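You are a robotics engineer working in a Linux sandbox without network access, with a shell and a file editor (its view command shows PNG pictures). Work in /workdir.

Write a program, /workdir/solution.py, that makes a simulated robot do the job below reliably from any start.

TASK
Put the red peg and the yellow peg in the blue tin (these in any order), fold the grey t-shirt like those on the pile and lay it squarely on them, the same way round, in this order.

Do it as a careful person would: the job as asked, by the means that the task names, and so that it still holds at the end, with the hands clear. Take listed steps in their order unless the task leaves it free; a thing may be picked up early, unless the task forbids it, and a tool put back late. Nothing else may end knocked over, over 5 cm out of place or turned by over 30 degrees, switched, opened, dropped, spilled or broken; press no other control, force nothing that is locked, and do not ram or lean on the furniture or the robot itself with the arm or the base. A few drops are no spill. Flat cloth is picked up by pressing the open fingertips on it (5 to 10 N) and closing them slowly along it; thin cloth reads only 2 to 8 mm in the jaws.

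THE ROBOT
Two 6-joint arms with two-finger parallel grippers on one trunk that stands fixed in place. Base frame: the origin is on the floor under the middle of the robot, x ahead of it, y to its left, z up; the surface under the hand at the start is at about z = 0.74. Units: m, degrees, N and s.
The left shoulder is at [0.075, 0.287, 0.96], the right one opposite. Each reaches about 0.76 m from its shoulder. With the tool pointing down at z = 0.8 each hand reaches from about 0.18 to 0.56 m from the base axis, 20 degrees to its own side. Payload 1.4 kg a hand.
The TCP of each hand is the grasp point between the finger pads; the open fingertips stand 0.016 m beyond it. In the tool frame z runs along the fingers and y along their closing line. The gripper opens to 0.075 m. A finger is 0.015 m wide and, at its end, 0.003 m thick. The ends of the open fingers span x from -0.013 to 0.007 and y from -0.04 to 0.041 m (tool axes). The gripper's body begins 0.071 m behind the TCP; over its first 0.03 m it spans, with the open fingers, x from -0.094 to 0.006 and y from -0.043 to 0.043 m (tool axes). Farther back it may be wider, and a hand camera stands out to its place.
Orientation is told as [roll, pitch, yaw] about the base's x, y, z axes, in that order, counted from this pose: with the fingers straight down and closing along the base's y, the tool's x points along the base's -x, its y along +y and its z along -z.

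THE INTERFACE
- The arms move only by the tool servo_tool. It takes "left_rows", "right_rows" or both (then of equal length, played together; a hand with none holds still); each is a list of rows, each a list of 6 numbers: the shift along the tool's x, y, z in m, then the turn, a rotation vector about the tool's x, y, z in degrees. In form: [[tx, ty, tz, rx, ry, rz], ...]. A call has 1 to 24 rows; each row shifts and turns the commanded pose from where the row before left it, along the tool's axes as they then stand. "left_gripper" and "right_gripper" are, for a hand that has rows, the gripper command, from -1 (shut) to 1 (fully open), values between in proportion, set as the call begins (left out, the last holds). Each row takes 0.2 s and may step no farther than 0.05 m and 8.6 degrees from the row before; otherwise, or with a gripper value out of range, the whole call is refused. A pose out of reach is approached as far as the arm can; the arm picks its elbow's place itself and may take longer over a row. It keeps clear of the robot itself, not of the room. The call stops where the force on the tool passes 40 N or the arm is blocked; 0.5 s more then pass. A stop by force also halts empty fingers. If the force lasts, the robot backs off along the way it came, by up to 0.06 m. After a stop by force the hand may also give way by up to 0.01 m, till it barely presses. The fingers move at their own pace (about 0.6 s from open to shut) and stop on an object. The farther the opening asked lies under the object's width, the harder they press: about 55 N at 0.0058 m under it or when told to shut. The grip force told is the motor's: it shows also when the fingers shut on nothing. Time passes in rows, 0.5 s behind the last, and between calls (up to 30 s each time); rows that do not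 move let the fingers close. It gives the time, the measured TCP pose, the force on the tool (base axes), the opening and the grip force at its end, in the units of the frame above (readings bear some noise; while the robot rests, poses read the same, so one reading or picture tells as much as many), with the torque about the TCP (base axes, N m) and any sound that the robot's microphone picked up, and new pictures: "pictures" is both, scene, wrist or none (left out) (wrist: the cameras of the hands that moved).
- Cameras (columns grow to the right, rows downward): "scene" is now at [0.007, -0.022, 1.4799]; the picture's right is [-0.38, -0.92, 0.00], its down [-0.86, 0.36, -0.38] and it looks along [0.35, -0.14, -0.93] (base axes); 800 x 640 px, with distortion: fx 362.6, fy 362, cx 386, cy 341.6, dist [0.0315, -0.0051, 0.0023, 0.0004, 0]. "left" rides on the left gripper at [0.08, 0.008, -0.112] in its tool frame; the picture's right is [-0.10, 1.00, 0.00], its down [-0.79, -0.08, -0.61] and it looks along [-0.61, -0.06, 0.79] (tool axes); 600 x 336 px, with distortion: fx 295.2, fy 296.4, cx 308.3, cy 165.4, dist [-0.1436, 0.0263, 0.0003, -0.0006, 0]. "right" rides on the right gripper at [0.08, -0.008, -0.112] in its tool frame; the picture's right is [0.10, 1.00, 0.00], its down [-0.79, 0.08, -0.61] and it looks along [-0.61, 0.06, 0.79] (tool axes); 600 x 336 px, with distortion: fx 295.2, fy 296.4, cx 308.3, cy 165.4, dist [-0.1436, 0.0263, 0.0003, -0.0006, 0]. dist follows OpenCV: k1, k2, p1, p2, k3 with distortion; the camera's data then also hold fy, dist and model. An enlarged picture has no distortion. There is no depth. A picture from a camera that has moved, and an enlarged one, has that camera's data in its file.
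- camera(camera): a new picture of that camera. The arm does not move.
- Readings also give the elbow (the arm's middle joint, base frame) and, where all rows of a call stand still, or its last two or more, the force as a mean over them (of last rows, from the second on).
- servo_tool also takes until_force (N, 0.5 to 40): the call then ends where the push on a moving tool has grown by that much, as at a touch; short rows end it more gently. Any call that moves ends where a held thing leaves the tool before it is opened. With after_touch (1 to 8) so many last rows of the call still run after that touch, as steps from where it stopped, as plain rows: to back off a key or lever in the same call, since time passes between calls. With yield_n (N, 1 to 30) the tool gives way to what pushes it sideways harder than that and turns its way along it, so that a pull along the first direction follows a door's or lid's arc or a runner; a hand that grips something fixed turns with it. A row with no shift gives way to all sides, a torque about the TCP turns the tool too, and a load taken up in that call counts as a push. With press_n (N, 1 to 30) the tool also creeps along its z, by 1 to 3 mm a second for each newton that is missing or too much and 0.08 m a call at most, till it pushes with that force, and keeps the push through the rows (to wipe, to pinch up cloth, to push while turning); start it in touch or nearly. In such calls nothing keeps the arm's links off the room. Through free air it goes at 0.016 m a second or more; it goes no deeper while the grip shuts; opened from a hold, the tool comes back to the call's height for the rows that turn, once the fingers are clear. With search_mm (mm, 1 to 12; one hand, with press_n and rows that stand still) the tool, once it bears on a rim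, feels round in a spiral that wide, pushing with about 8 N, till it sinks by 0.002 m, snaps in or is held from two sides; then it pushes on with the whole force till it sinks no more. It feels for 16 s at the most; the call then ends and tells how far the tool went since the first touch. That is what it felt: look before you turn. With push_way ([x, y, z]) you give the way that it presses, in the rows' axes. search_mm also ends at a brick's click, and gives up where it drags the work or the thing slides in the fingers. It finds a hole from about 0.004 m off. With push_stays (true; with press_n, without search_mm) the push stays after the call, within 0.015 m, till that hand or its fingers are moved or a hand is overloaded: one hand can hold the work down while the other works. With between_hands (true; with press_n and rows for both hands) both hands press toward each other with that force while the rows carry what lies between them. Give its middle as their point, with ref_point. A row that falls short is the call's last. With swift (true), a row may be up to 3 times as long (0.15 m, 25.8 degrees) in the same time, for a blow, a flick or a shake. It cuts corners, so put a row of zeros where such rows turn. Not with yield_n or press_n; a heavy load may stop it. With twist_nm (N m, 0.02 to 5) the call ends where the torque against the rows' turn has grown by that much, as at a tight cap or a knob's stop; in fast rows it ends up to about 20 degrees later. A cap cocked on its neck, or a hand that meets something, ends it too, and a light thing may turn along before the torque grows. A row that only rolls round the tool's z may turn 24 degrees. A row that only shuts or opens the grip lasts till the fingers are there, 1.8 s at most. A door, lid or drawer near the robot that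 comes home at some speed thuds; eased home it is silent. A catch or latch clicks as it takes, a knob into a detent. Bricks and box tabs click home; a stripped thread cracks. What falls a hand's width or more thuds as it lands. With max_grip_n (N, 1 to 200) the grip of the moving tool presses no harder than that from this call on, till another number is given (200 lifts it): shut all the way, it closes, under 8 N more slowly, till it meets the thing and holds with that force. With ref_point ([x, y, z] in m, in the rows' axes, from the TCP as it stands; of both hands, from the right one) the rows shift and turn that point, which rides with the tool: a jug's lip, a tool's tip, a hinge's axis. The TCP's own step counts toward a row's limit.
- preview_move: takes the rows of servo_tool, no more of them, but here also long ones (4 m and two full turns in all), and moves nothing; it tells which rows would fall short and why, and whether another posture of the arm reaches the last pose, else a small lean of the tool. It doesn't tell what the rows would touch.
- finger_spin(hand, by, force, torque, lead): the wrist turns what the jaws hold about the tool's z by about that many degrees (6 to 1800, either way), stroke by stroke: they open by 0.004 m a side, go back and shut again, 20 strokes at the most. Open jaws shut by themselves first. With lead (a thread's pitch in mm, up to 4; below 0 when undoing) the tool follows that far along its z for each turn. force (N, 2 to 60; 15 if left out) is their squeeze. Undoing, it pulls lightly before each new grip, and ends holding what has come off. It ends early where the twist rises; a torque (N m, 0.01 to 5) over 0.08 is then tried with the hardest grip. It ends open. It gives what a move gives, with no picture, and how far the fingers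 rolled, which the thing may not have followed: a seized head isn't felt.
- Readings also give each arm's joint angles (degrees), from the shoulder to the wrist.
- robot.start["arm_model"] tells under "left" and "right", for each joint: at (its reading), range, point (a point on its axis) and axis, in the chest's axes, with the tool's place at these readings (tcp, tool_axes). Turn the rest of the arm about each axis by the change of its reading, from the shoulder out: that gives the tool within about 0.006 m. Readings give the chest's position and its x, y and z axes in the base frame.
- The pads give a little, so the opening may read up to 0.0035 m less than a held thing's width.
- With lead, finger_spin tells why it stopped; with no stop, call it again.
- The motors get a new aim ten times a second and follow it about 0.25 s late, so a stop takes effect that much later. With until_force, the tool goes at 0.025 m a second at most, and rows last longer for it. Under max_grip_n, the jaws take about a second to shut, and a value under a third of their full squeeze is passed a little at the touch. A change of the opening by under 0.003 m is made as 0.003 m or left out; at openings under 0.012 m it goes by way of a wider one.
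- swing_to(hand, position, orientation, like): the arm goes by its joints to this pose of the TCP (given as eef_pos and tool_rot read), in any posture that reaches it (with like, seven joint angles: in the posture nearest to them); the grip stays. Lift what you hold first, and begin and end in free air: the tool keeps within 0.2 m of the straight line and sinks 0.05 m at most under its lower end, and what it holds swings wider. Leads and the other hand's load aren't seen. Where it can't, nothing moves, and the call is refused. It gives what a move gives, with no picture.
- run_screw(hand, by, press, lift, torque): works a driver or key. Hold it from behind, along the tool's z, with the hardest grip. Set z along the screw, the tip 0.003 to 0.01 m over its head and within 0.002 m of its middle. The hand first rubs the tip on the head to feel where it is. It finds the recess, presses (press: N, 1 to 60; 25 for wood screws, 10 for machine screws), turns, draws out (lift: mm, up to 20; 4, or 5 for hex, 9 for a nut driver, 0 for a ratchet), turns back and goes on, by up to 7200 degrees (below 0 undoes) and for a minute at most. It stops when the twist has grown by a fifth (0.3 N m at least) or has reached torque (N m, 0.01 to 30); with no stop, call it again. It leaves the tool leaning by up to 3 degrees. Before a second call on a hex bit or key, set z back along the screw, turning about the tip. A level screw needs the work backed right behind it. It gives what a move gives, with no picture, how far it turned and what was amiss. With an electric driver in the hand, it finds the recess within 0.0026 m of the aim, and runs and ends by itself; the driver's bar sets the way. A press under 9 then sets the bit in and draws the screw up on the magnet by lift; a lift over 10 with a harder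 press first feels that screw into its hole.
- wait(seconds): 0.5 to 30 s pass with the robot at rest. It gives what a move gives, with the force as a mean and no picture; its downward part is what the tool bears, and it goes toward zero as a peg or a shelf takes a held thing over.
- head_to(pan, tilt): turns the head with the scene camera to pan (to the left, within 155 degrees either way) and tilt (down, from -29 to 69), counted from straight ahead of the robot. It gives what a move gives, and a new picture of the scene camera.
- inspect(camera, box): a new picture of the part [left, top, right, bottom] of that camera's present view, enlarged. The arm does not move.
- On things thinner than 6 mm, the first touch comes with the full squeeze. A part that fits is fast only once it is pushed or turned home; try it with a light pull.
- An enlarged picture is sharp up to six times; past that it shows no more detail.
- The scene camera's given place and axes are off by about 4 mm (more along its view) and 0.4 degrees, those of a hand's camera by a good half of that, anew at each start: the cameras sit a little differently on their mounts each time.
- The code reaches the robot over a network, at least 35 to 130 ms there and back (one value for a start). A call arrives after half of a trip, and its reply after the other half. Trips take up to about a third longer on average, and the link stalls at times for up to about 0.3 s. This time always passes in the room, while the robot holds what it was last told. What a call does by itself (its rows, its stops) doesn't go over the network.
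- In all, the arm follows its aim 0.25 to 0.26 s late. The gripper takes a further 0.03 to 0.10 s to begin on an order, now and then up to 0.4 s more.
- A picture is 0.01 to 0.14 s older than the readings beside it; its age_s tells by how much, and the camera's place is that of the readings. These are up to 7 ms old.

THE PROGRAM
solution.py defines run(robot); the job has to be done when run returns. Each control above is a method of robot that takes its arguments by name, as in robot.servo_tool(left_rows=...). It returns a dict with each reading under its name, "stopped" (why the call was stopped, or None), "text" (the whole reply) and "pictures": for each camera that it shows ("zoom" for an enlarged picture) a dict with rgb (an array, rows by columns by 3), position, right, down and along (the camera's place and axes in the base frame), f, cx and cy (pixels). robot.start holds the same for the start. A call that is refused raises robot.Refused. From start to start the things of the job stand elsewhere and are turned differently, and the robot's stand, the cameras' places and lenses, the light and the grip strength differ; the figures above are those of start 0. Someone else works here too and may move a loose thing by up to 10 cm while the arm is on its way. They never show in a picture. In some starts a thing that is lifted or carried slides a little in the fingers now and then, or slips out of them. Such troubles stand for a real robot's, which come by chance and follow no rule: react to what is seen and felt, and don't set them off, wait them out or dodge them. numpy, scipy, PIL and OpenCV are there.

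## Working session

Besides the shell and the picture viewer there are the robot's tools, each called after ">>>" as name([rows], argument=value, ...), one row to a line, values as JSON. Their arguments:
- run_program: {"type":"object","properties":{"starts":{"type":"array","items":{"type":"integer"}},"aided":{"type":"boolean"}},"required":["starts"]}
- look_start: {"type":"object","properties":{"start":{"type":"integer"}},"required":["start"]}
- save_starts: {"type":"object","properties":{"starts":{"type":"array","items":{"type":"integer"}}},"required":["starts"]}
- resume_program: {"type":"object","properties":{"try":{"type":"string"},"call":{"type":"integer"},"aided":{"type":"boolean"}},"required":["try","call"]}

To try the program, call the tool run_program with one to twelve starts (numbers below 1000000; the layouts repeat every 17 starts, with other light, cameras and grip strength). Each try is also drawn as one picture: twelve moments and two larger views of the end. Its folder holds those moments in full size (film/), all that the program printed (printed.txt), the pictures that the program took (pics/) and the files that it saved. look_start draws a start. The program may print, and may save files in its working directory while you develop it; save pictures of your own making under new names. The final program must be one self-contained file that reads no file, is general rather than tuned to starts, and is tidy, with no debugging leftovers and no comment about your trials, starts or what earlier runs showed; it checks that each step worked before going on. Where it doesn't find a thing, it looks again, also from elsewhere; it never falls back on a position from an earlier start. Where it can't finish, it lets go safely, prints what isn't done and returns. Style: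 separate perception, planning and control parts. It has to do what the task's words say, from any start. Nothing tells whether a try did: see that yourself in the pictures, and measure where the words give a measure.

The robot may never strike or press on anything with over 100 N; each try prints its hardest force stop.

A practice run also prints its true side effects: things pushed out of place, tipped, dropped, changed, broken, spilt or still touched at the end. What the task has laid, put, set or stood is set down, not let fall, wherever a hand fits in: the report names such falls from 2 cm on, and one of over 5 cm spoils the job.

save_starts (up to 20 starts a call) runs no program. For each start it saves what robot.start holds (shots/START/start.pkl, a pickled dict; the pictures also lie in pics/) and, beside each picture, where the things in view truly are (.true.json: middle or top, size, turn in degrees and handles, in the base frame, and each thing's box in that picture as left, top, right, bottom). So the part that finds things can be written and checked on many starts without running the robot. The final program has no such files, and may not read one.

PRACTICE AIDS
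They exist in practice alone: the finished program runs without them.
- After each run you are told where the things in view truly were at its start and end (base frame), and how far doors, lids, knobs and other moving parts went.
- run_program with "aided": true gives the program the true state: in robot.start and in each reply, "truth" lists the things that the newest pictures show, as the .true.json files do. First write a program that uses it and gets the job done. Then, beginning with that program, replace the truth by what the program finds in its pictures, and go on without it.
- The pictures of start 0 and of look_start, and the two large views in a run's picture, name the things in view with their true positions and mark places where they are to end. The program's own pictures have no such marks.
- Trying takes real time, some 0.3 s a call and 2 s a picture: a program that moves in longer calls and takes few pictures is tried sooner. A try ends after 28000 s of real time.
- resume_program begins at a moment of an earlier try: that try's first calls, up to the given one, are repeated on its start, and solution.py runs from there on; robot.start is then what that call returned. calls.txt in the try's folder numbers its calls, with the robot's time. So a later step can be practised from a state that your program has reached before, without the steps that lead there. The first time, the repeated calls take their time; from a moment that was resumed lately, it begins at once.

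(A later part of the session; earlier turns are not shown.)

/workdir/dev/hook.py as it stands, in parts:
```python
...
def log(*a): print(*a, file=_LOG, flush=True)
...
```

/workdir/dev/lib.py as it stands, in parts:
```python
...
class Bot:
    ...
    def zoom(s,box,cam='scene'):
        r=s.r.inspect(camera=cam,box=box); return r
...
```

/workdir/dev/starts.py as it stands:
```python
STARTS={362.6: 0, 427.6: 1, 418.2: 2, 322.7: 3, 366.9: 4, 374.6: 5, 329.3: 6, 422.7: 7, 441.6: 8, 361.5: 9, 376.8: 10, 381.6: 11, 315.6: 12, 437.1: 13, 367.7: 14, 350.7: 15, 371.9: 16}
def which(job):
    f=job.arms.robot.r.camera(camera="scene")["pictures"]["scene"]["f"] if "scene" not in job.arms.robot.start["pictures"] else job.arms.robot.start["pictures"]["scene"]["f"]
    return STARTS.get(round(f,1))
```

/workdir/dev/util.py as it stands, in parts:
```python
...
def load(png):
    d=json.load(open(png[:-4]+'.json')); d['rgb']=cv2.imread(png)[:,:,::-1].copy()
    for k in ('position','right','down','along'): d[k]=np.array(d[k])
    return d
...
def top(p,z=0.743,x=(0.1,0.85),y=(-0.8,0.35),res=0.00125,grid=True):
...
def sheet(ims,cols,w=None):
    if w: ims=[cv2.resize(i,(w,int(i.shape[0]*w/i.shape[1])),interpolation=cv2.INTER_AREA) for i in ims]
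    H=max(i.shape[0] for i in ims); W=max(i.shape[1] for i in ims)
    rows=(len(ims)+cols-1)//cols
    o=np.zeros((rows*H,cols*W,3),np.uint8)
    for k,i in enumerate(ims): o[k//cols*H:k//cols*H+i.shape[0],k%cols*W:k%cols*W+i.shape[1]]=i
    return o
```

```bash
cd /workdir && cat dev/starts.py | cut -c1-1500; cat dev/score.py dev/stages.py dev/widths.py dev/util.py dev/dry.py dev/seq.py; ls shots | tr '\n' ' '; ls runs | tail -30 | tr '\n' ' '; nproc; free -g
```

```text
STARTS={362.6: 0, 427.6: 1, 418.2: 2, 322.7: 3, 366.9: 4, 374.6: 5, 329.3: 6, 422.7: 7, 441.6: 8, 361.5: 9, 376.8: 10, 381.6: 11, 315.6: 12, 437.1: 13, 367.7: 14, 350.7: 15, 371.9: 16}
def which(job):
    f=job.arms.robot.r.camera(camera="scene")["pictures"]["scene"]["f"] if "scene" not in job.arms.robot.start["pictures"] else job.arms.robot.start["pictures"]["scene"]["f"]
    return STARTS.get(round(f,1))
import sys,re,glob,numpy as np
np.set_printoptions(precision=0,suppress=True,linewidth=220)
for run in sorted(glob.glob(f'/workdir/runs/{sys.argv[1]}'),key=lambda r:int(r.split('start')[-1])):
    T=[l for l in open(run+'/log.txt') if l.startswith('      T')]
    def parse(l): return eval('['+l[8:].replace(') (','),(')+']')
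    if not T: continue
    last=parse(T[-1]); sh=[t for t in last if t[0]=='grey t-shirt']; top=[t for t in last if t[0]!='grey t-shirt' and t[1][2]>0.76]
    firsts=[t for l in T for t in parse(l) if t[0]!='grey t-shirt' and t[1][2]>0.76]
    if not sh or not top: print(run.split('start')[-1],'-'); continue
    sh,top=sh[0],top[0]; a=np.radians(top[2]+90); R=np.array([[np.cos(a),np.sin(a)],[-np.sin(a),np.cos(a)]])
    f=lambda p:(np.array(p)[...,:2]-top[1][:2])@R.T*1000
    C=f(sh[4]); O=f(sh[1])
    C=np.array([C[np.argmax(C@s)] for s in ((1,1),(1,-1),(-1,-1),(-1,1))])
    print(run.split('start')[-1].rjust(4),'moved',(np.array(top[1])-firsts[0][1])[:2]*1000,'c',f(sh[5]),'neck',f(sh[2]),round(sh[2][2]*1000),'top',round(sh[3]*1000),'FL FR NR NL',*C,'own',*O)
import sys,re; sys.path.insert(0,'/workdir/dev')
from util import *
# usage: stages.py runpattern half res  step:index ...   (pictures of the shirt, centred on what was found)
pat,half,res=sys.argv[1],float(sys.argv[2]),float(sys.argv[3]); want=[w.split(':') for w in sys.argv[4:] if ':' in w]
cols=[int(w) for w in sys.argv[4:] if ':' not in w]
ims=[]
for run in sorted(glob.glob(f'/workdir/runs/{pat}'),key=lambda r:int(r.split('start')[-1].split('_')[0])):
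    files=sorted(glob.glob(run+'/pics/*zoom.png')); L=open(run+'/log.txt').read().split('\n')
    shots={}; k=0; step=None; pile=None
    for n,l in enumerate(L):
        if l.startswith('=='):
            step=l.split()[1].strip(';'); m=re.search(r'pile=Box\(\[\s*(\S+)\s+(\S+?)\s*\],(\S+?),',l); pile=m and [float(x) for x in m.groups()]
        if 'pic:zoom' in l:
            nxt=' '.join(x for x in L[n+1:n+3] if x.startswith('   >'))
            m=re.search(r'> (find_\w+): \(?(?:Box|Frame)\(\[\s*(\S+)\s+(\S+?)\s*\],([-\d.]+)',nxt)
            if step=='end' and pile: c=pile[:2]
            elif m and m[1]!='find_pile': c=[float(m[2])+(0.24 if 'shirt' in m[1] else 0.1 if 'hem' in m[1] else 0),float(m[3])]
            elif step=='end': c=[0.45,-0.06]
            else: c=None
            if c and k<len(files): shots.setdefault(step,[]).append((files[k],c,pile))
            k+=1
    for s,i in want:
        try: f,c,pile=shots[s][int(i)]
        except (KeyError,IndexError): ims.append(np.zeros((10,10,3),np.uint8)); continue
        hx,hy=half,min(half,0.2)
        z=0.79 if s=='end' and pile else 0.748
        im=top(load(f),z,(c[0]-hx,c[0]+hx),(c[1]-hy,c[1]+hy),res=res)
        im=np.uint8(np.clip(im*(235./max(np.percentile(im,99.3),1)),0,255))
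        if s=='end' and pile:
            a=np.radians(pile[2]); R=np.array([[np.cos(a),np.sin(a)],[-np.sin(a),np.cos(a)]])
            P=np.array([(1,1),(1,-1),(-1,-1),(-1,1)])*[0.122,0.1075]@R
            cv2.polylines(im,[np.int32(np.c_[(hy-P[:,1])/res,(hx-P[:,0])/res])],True,(0,0,255),1)
        cv2.putText(im,f"{run.split('start')[-1]} {s}:{i}",(25,32),0,0.6,(0,255,255),1); ims.append(im)
cv2.imwrite('/workdir/tmp/a.png',sheet(ims,cols[0] if cols else len(want)))
import sys,re; sys.path.insert(0,'/workdir/dev')
from util import *
for f in ('1_base','2_see'): exec(open(f'/workdir/src/{f}.py').read())
np.set_printoptions(precision=0,suppress=True,linewidth=200)
def span(fr,o,us):
    c=fr.to_own(o.contour); r=[]
    for u in us:
        v=c[np.abs(c[:,0]-u)<0.006,1]; r.append((v.max(),v.min()) if len(v) else (np.nan,np.nan))
    return np.array(r)*1000
for run in sorted(glob.glob(f'/workdir/runs/{sys.argv[1]}'),key=lambda r:int(r.split('start')[-1])):
    files=sorted(glob.glob(run+'/pics/*zoom.png')); L=open(run+'/log.txt').read().split('\n'); k=0; out=run.split('start')[-1].rjust(3); seen=set(); place=None
    for n,l in enumerate(L):
        if l.startswith('=='): step=l.split()[1]
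        m=re.search(r'plan_work_place: Frame\(\[\s*(\S+)\s+(\S+?)\s*\]',l)
        if m: place=np.array([float(m[1]),float(m[2])])
        if 'pic:zoom' in l:
            nxt=' '.join(x for x in L[n+1:n+3] if x.startswith('   >'))
            m=re.search(r'> (find_\w+): \(?(?:Box|Frame)\(\[\s*(\S+)\s+(\S+?)\s*\],([-\d.]+)',nxt)
            if m and (step,m[1]) not in seen:
                seen.add((step,m[1])); fr=Frame(np.array([float(m[2]),float(m[3])]),float(m[4]))
                if m[1]=='find_half_folded_shirt':
                    o=outline_near(Picture(load(files[k])),fr.to_base([0.24,0]),0.743); s=span(fr,o,(0.03,0.12,0.24,0.36,0.44))
                    out+=f" off {(fr.origin-place)*1000} {fr.yaw:4.1f} left {s[:,0]}"
                if m[1]=='find_bundle' and step=='4':
                    o=outline_near(Picture(load(files[k])),fr.origin,0.746); s=span(fr,o,np.array((0.03,0.12,0.24,0.36,0.44))-0.238)
                    out+=f" strip {s[:,0]-s[:,1]} mid {s.mean(1)}"
                if m[1]=='find_bundle' and step in '567':
                    sz=re.search(r',\[(\S+)\s+(\S+?)\s*\]\)',nxt); out+=f" {step}:{float(sz[1])*1000:.0f}x{float(sz[2])*1000:.0f}"
            k+=1
    print(out)
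import numpy as np, cv2, pickle, json, glob
def load(png):
    d=json.load(open(png[:-4]+'.json')); d['rgb']=cv2.imread(png)[:,:,::-1].copy()
    for k in ('position','right','down','along'): d[k]=np.array(d[k])
    return d
def project(p,P):
    P=np.asarray(P,float)-p['position']
    x=P@p['right']; y=P@p['down']; z=P@p['along']
    z=np.where(z>1e-3,z,np.nan)
    x=x/z;y=y/z
    k1,k2,p1,p2,k3=p.get('dist',[0]*5) if p.get('dist') is not None else [0]*5
    r2=x*x+y*y; g=1+k1*r2+k2*r2*r2+k3*r2**3
    xd=x*g+2*p1*x*y+p2*(r2+2*x*x); yd=y*g+p1*(r2+2*y*y)+2*p2*x*y
    u=p['f']*xd+p['cx']; v=p.get('fy',p['f'])*yd+p['cy']
    bad=r2>3
    return np.stack([np.where(bad,np.nan,u),np.where(bad,np.nan,v)],-1)
def ray(p,uv):
    K=np.array([[p['f'],0,p['cx']],[0,p.get('fy',p['f']),p['cy']],[0,0,1.]])
    n=cv2.undistortPoints(np.array(uv,float).reshape(-1,1,2),K,np.array(p.get('dist',[0]*5),float)).reshape(-1,2)
    return n[:,:1]*p['right']+n[:,1:]*p['down']+p['along']
def onplane(p,uv,z):
    d=ray(p,uv); return p['position']+d*((z-p['position'][2])/d[:,2:3])
def top(p,z=0.743,x=(0.1,0.85),y=(-0.8,0.35),res=0.00125,grid=True):
    xs=np.arange(x[1],x[0],-res); ys=np.arange(y[1],y[0],-res)
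    Y,X=np.meshgrid(ys,xs)
    uv=np.nan_to_num(project(p,np.stack([X,Y,X*0+z],-1)),nan=-10).astype(np.float32)
    im=cv2.remap(p['rgb'],uv[...,0],uv[...,1],cv2.INTER_LINEAR)[:,:,::-1].copy()
    if grid:
        for gx in np.arange(np.ceil(x[0]*10)/10,x[1],0.1):
            r=int(round((x[1]-gx)/res)); cv2.putText(im,'%.1f'%gx,(0,r),0,0.4,(0,255,255),1)
            for gy in np.arange(np.ceil(y[0]*10)/10,y[1],0.1):
                c=int(round((y[1]-gy)/res)); cv2.drawMarker(im,(c,r),(0,255,255),0,5,1)
        for gy in np.arange(np.ceil(y[0]*10)/10,y[1],0.1):
            c=int(round((y[1]-gy)/res)); cv2.putText(im,'%.1f'%gy,(c-12,10),0,0.4,(0,255,255),1)
    return im
def sheet(ims,cols,w=None):
    if w: ims=[cv2.resize(i,(w,int(i.shape[0]*w/i.shape[1])),interpolation=cv2.INTER_AREA) for i in ims]
    H=max(i.shape[0] for i in ims); W=max(i.shape[1] for i in ims)
    rows=(len(ims)+cols-1)//cols
    o=np.zeros((rows*H,cols*W,3),np.uint8)
    for k,i in enumerate(ims): o[k//cols*H:k//cols*H+i.shape[0],k%cols*W:k%cols*W+i.shape[1]]=i
    return o
# dry run of the cloth steps with a perfect fake robot and made-up outlines
import sys,pickle,glob; sys.path.insert(0,'/workdir/dev')
for f in sorted(glob.glob('/workdir/src/[1-5]_*.py')): exec(open(f).read())
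exec(open('/workdir/dev/cfg.py').read())
np.set_printoptions(precision=3,suppress=True,linewidth=200)
S=int(sys.argv[1]); which=lambda job:S
class Fake:
    class Refused(Exception): pass
    def __init__(s):
        s.p={h:[PARKED[h].tcp,PARKED[h].axes] for h in SIDE}; s.w={h:0.075 for h in SIDE}; s.start=s.rep()
    def rep(s):
        r=dict(stopped=None,text='',pictures={})
        for h,(t,a) in s.p.items():
            r[h+'_eef_pos']=t; r[h+'_tool_rot']=Rotation.from_matrix(a@TOOL_DOWN).as_euler('xyz',degrees=True); r[h+'_grip_width']=s.w[h]; r[h+'_ft_force']=[0,0,0]; r[h+'_grasp_force']=10
        return r
    def servo_tool(s,**k):
        for h in SIDE:
            if h+'_gripper' in k: s.w[h]=max(0.0035,(k[h+'_gripper']+1)/2*0.075)
            for row in k.get(h+'_rows',[]):
                t,a=s.p[h]; s.p[h]=[t+a@row[:3],a@Rotation.from_rotvec(row[3:],degrees=True).as_matrix()]
        return s.rep()
def dense(poly,z=0.745):
    c=np.linspace(poly,np.roll(poly,-1,axis=0),60,endpoint=False).transpose(1,0,2).reshape(-1,2); return Outline(c,c,z)
job=Job(Fake()); SETUP(job)
hand_error=lambda *a:None; find_hem=lambda *a:None
job.arms.look=lambda h:None; job.eyes.close_up=lambda *a:None
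_f=Arms.follow
def follow(self,paths,**k):
    if len(next(iter(paths.values())))in range(2,9) and 'turn' not in k or 'press_n' in k:
        for h,p in paths.items(): print('  ',h[0],*[f"{np.round(q.tip,2)}{tuple(q.angles.round().astype(int).tolist())}{'!%d'%shortfall(h,q.tcp,q.axes) if shortfall(h,q.tcp,q.axes)>1 else ''}" for q in p])
    _f(self,paths,**k)
Arms.follow=follow
yc=float(sys.argv[2]); x0=float(sys.argv[3])
job.tin=Box(np.array([0.688,yc+0.31]),0,TIN_INSIDE)
_pa=Arms.push_along
def pa(self,paths,*a,**k):
    if len(paths)==1 and job.bundle.size[0]>0.4:
        p=paths['right']; job.bundle=Box(job.bundle.origin+(p[-1].tip-p[0].tip)[:2],job.bundle.yaw,job.bundle.size)
    _pa(self,paths,*a,**k)
Arms.push_along=pa
def survey(name,finder,place=None,radius=0):
    job.arms.park()
    if name=='flat shirt': f=Frame(np.array([x0,yc]),0.); return f,dense(f.to_base(shirt_polygon()))
    if name=='half-folded shirt': return job.shirt,dense(job.shirt.to_base(shirt_polygon([0.1,0.107]))),np.array([0.1,0.107])
    if name=='folded shirt':
        b=job.bundle
        if b.size[0]>0.4:
            half=np.vstack([(0,0.1),(0.468,0.107),HALF_SHIRT[6:]]); return b,dense(b.to_base(np.vstack([half,half[-2::-1]*[1,-1]])-[NECK/2,0]))
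        return b,dense(b.polygon)
    if name=='pile': b=Box(np.array([0.357,yc-0.37]),-10.,FOLDED_SIZE); return b,dense(b.polygon)
job.survey=survey
for i,(n,st) in enumerate(job.steps()):
    if i>=2 and i in eval(sys.argv[4] if len(sys.argv)>4 else 'range(20)'): print('==',n); st()
import sys; sys.path.insert(0,'/workdir/dev')
from util import *
ims=[]
for r in sys.argv[2:]:
    fs=sorted(glob.glob(f'/workdir/runs/{r}/pics/*zoom.png'))[-int(sys.argv[1]):]
    ims+=[np.uint8(np.clip(i*(235./np.percentile(i,99)),0,255)) for i in map(cv2.imread,fs)]
cv2.imwrite('/workdir/tmp/a.png',sheet(ims,int(sys.argv[1]),440))
0 1 10 11 12 13 14 15 16 2 3 4 5 6 7 8 9 032_start0 032_start1 032_start3 032_start7 032_start8 032_start9 033_start0 033_start1 033_start2 033_start3 033_start4 033_start5 033_start7 033_start8 033_start9 034_start0 034_start1 034_start11 034_start12 034_start14 034_start2 034_start3 034_start4 034_start5 034_start7 034_start8 034_start9 035_start0 036_start0 037_start0 2
               total        used        free      shared  buff/cache   available
Mem:               3           0           3           0           0           3
Swap:              0           0           0
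```

```bash
cd /workdir && ls runs/034_start11 runs/034_start11/film | tr '\n' ' '; ls runs | wc -l; grep -l tin_from_hand runs/*/log.txt | tr '\n' ' '; cat runs/034_start11/log.txt | cut -c1-170 | sed -n 1,75p
```

```text
runs/034_start11: calls.txt film film.png log.txt pics printed.txt solution.py  runs/034_start11/film: 00_0s.png 01_6s.png 02_18s.png 03_24s.png 04_30s.png 05_44s.png 06_49s.png 07_61s.png 08_68s.png 09_72s.png 10_75s.png 11_75s.png 92
runs/026_start0/log.txt runs/026_start2/log.txt runs/026_start8/log.txt runs/032_start0/log.txt runs/032_start1/log.txt runs/032_start3/log.txt runs/032_start7/log.txt runs/032_start8/log.txt runs/032_start9/log.txt runs/033_start0/log.txt runs/033_start1/log.txt runs/033_start2/log.txt runs/033_start3/log.txt runs/033_start4/log.txt runs/033_start5/log.txt runs/033_start7/log.txt runs/033_start8/log.txt runs/033_start9/log.txt runs/034_start0/log.txt runs/034_start1/log.txt runs/034_start11/log.txt runs/034_start12/log.txt runs/034_start14/log.txt runs/034_start2/log.txt runs/034_start3/log.txt runs/034_start4/log.txt runs/034_start5/log.txt runs/034_start7/log.txt runs/034_start8/log.txt runs/034_start9/log.txt == 0 put the red peg in the tin; after call 0; tin=None shirt=None bundle=None pile=None
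  1    5.0 servo l22 [0.251 0.421 0.986] [21. 10.  1.] F[2. 1. 1.] w75.0 g0 r22 [ 0.069 -0.571  0.965] [-88.   9.  -0.] F[-0. -1.  0.] w75.0 g0 
      d l[1. 1. 1.] r[-1. -1.  0.]
  2    6.1 head_ pic:scene 
      T ('grey t-shirt', [[0.234, -0.312, 0.742], [0.234, 0.052, 0.743], [0.621, 0.145, 0.743], [0.621, -0.405, 0.743]], [0.718, -0.13, 0.742], 0.747, [[0.621, 0.145, 0.7
  3    0.0 inspe pic:zoom 
  4    0.0 inspe pic:zoom 
  5    0.0 inspe pic:zoom 
  6   12.2 servo l24 [0.361 0.161 0.82 ] [-112.   33.    0.] F[-2. -0.  0.] w40.0 g0 
  7   13.2 servo l2 [0.355 0.147 0.793] [-118.   34.   -1.] F[-1. -1.  1.] w40.0 g0 
      d l[-7. -1.  4.]
  8    0.0 camer pic:left 
  9   14.4 servo l3 [0.357 0.147 0.763] [-117.   34.    1.] F[ 1. -0.  2.] w40.0 g0 
      d l[ 4. -2. -1.]
 10   15.8 servo l4 [0.353 0.149 0.743] [-115.   34.    0.] F[0. 0. 2.] w40.0 g0 P 
      d l[-0.  0. -5.]
 11   16.8 servo l2 [0.353 0.149 0.74 ] [-115.   34.    0.] F[-1. -1.  1.] w40.0 g0 P 
 12   17.6 servo l1 [0.353 0.148 0.741] [-115.   34.    0.] F[ 0.  0. -2.] w40.0 g0 
      d l[ 0. -1. -4.]
 13   18.6 servo l1 [0.353 0.149 0.742] [-115.   34.    0.] F[ 2.  1. -0.] w14.3 g50 
 14   24.1 servo l24 [0.585 0.148 0.821] [-1. 42. -1.] F[-2.  0.  2.] w14.3 g50 
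 15   25.5 servo l4 [0.618 0.157 0.82 ] [16. 43. -1.] F[-4.  2.  0.] w14.3 g50 
      d l[ 3. -2.  2.]
 16    0.0 camer pic:left 
   > tin_from_hand: Box([0.7433 0.2024],19.3,[0.104 0.094])
 17   27.3 servo l5 [0.726 0.218 0.805] [19. 49. -0.] F[-6.  1.  1.] w14.3 g50 
      d l[-1.  4.  1.]
 18   28.7 servo l4 [0.718 0.217 0.764] [16. 46.  1.] F[-1. -0.  1.] w14.3 g50 
      d l[-8.  3. -1.]
 19   29.5 servo l1 [0.727 0.214 0.764] [17. 48.  0.] F[-5.  2.  0.] w14.3 g50 
      d l[ 1. -0. -1.]
 20   30.5 servo l1 [0.728 0.213 0.764] [17. 48.  0.] F[-5.  2.  1.] w26.2 g0 
 21   31.6 servo l2 [0.723 0.211 0.808] [17. 49. -1.] F[ 5. -1. -1.] w26.2 g0 
      d l[ 4. -1. -3.]
 22   34.3 servo l11 [0.612 0.159 0.875] [14. 42.  1.] F[ 3. -1. -1.] w26.2 g0 
      d l[-3. -0. -2.]
 23   38.6 servo l18 [0.25  0.418 0.985] [21. 11.  0.] F[1. 1. 2.] w26.2 g0 
      d l[-0. -2. -0.]
 24    0.0 inspe pic:zoom 
 25    0.0 inspe pic:zoom 
== 1 put the yellow peg in the tin; after call 25; tin=Box([0.7353 0.1945],15.4,[0.104 0.094]) shirt=None bundle=None pile=None
 26    0.0 inspe pic:zoom 
 27    0.0 inspe pic:zoom 
 28    0.0 inspe pic:zoom 
 29   43.7 servo l18 [0.458 0.106 0.797] [66. 32.  0.] F[-1.  0.  1.] w40.3 g0 
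      d l[ -8. -10.   5.]
 30    0.0 camer pic:left 
 31   49.1 servo l24 [0.486 0.143 0.768] [-100.   33.    1.] F[-2.  1.  1.] w40.3 g0 
 32   50.1 servo l2 [0.482 0.144 0.768] [-108.   33.    1.] F[-3.  1.  0.] w40.3 g0 
      d l[4. 3. 1.]
 33   51.5 servo l4 [0.475 0.142 0.746] [-109.   34.   -1.] F[-1. -0.  1.] w40.3 g0 P 
      d l[-3.  1. -5.]
 34   52.5 servo l2 [0.476 0.142 0.744] [-109.   34.   -1.] F[-1.  0.  1.] w40.3 g0 P 
 35   53.3 servo l1 [0.476 0.142 0.744] [-109.   34.   -1.] F[-1. -0.  0.] w40.3 g0 
      d l[-0. -0. -3.]
 36   54.4 servo l1 [0.475 0.143 0.744] [-109.   34.   -1.] F[2. 0. 0.] w12.9 g50 
 37   59.2 servo l20 [0.618 0.154 0.822] [16. 47. -1.] F[-4.  2.  1.] w12.6 g50 
      d l[ 3. -5.  5.]
 38    0.0 camer pic:left 
   > tin_from_hand: Box([0.745  0.2024],19.3,[0.104 0.094])
 39   61.0 servo l5 [0.735 0.183 0.806] [20. 55. -2.] F[-4.  1.  1.] w12.6 g50 
      d l[1. 1. 1.]
 40   62.4 servo l4 [0.726 0.186 0.762] [16. 52.  2.] F[-1. -0.  1.] w12.6 g50 
      d l[-8.  4. -3.]
 41   63.2 servo l1 [0.733 0.184 0.764] [17. 54.  1.] F[-5.  1.  2.] w12.6 g50 
      d l[-1.  2. -1.]
 42   64.2 servo l1 [0.735 0.184 0.763] [17. 54.  0.] F[ 2. -1.  0.] w24.6 g0 
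 43   65.2 servo l2 [0.733 0.178 0.81 ] [17. 55. -1.] F[ 5. -2. -0.] w24.6 g0 
      d l[ 6. -2.  0.]
 44   68.0 servo l11 [0.614 0.16  0.878] [15. 46.  1.] F[ 3. -1. -1.] w24.6 g0 
      d l[-1.  0.  0.]
 45   72.1 servo l18 [0.247 0.42  0.986] [21. 10.  1.] F[ 1.  1. -0.] w24.6 g0 
      d l[-3.  0.  1.]
 46    0.0 inspe pic:zoom 
 47    0.0 camer pic:scene 
```

>>> save_starts(starts=[17,19,21,22,24,25,29,34,36,38,39,41,42,46,28,45])

```text
shots/17: start.pkl, pics/000_scene.true.json, pics/000_right.true.json, pics/000_left.true.json
shots/19: start.pkl, pics/000_scene.true.json, pics/000_right.true.json, pics/000_left.true.json
shots/21: start.pkl, pics/000_scene.true.json, pics/000_right.true.json, pics/000_left.true.json
shots/22: start.pkl, pics/000_scene.true.json, pics/000_right.true.json, pics/000_left.true.json
shots/24: start.pkl, pics/000_scene.true.json, pics/000_right.true.json, pics/000_left.true.json
shots/25: start.pkl, pics/000_scene.true.json, pics/000_right.true.json, pics/000_left.true.json
shots/29: start.pkl, pics/000_scene.true.json, pics/000_right.true.json, pics/000_left.true.json
shots/34: start.pkl, pics/000_scene.true.json, pics/000_right.true.json, pics/000_left.true.json
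shots/36: start.pkl, pics/000_scene.true.json, pics/000_right.true.json, pics/000_left.true.json
shots/38: start.pkl, pics/000_scene.true.json, pics/000_right.true.json, pics/000_left.true.json
shots/39: start.pkl, pics/000_scene.true.json, pics/000_right.true.json, pics/000_left.true.json
shots/41: start.pkl, pics/000_scene.true.json, pics/000_right.true.json, pics/000_left.true.json
shots/42: start.pkl, pics/000_scene.true.json, pics/000_right.true.json, pics/000_left.true.json
shots/46: start.pkl, pics/000_scene.true.json, pics/000_right.true.json, pics/000_left.true.json
shots/28: start.pkl, pics/000_scene.true.json, pics/000_right.true.json, pics/000_left.true.json
shots/45: start.pkl, pics/000_scene.true.json, pics/000_right.true.json, pics/000_left.true.json
```

```bash
cd /workdir && cat > dev/mkstarts.py <<'E'
import glob,pickle
S={}
for d in glob.glob('/workdir/shots/*'):
    S[round(pickle.load(open(d+'/start.pkl','rb'))['pictures']['scene']['f'],2)]=int(d.split('/')[-1])
print(len(S),len(glob.glob('/workdir/shots/*')))
open('/workdir/dev/starts.py','w').write(f"STARTS={S}\ndef which(job):\n    p=job.arms.robot.start['pictures']\n    return STARTS.get(round(p['scene']['f'],2),0) if 'scene' in p else 0\n")
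E
python dev/mkstarts.py
cat > dev/tins.py <<'E'
import sys,re; sys.path.insert(0,'/workdir/dev')
from util import *
ims=[]
for run in sorted(sum([glob.glob(f'/workdir/runs/{p}') for p in sys.argv[1:]],[]),key=lambda r:int(r.split('start')[-1])):
    files=sorted(glob.glob(run+'/pics/*zoom.png')); L=open(run+'/log.txt').read().split('\n'); k=0; c=None
    for l in L:
        m=re.search(r'tin=Box\(\[\s*(\S+)\s+(\S+?)\s*\]',l)
        if m: c=[float(m[1]),float(m[2])]
        if l.startswith(('== 2','== end')): break
        k+='pic:zoom' in l
    if not c: continue
    im=top(load(files[k-1]),0.765,(c[0]-.1,c[0]+.1),(c[1]-.1,c[1]+.1),res=0.0009,grid=False)
    cv2.putText(im,run.split('/')[-1],(5,14),0,0.45,(0,255,255),1); ims.append(im)
cv2.imwrite('/workdir/tmp/a.png',sheet(ims,7))
E
python dev/tins.py '034_start*' '033_start*'
python - <<'E'
import glob,re,numpy as np
for run in sorted(glob.glob('/workdir/runs/03[34]_start*'),key=lambda r:int(r.split('start')[-1])):
    t=open(run+'/log.txt').read()
    h=[(float(a),float(b)) for a,b in re.findall(r'tin_from_hand: Box\(\[\s*(\S+)\s+(\S+?)\s*\]',t)]
    m=re.search(r'tin=Box\(\[\s*(\S+)\s+(\S+?)\s*\]',t)
    c=np.array([float(m[1]),float(m[2])])
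    print(run.split('/')[-1],c,*[np.round((np.array(x)-c)*1000) for x in h])
E
```

```text
32 33
034_start0 [0.6259 0.1628] [ 6. 10.] [ 8. 12.]
033_start0 [0.6259 0.1628] [ 5. 11.] [ 7. 12.]
033_start1 [0.6141 0.2251] [  7. -14.] [  7. -14.]
034_start1 [0.6138 0.2251] [  7. -13.] [  7. -14.]
034_start2 [0.7569 0.1253] [ 2. -2.] [ 2. -2.]
033_start2 [0.757  0.1254] [ 2. -2.] [-6. -2.]
033_start3 [0.6597 0.2919] [3. 0.] [1. 1.]
034_start3 [0.6619 0.2915] [-0.  1.] [1. 1.]
033_start4 [0.6143 0.1645] [17.  5.] [19.  5.]
034_start4 [0.6143 0.1645] [17.  5.] [19.  6.]
034_start5 [0.5821 0.1857] [  9. -12.] [ 3. -8.]
033_start5 [0.5785 0.1867] [ 13. -13.] [ 2. -8.]
033_start7 [0.6793 0.0824] [17. -8.] [ 9. -2.]
034_start7 [0.6873 0.0777] [ 9. -5.] [ 9. -3.]
033_start8 [0.7936 0.1588] [ 13. -14.] [ 10. -14.]
034_start8 [0.7964 0.1597] [ 11. -15.] [  8. -16.]
033_start9 [0.6647 0.1259] [ 6. -6.] [ 7. -5.]
034_start9 [0.6648 0.1259] [ 5. -6.] [ 6. -6.]
034_start11 [0.7353 0.1945] [8. 8.] [10.  8.]
034_start12 [0.6528 0.2064] [20. -0.] [20.  3.]
034_start14 [0.6317 0.1873] [ 4. -0.] [6. 2.]
```

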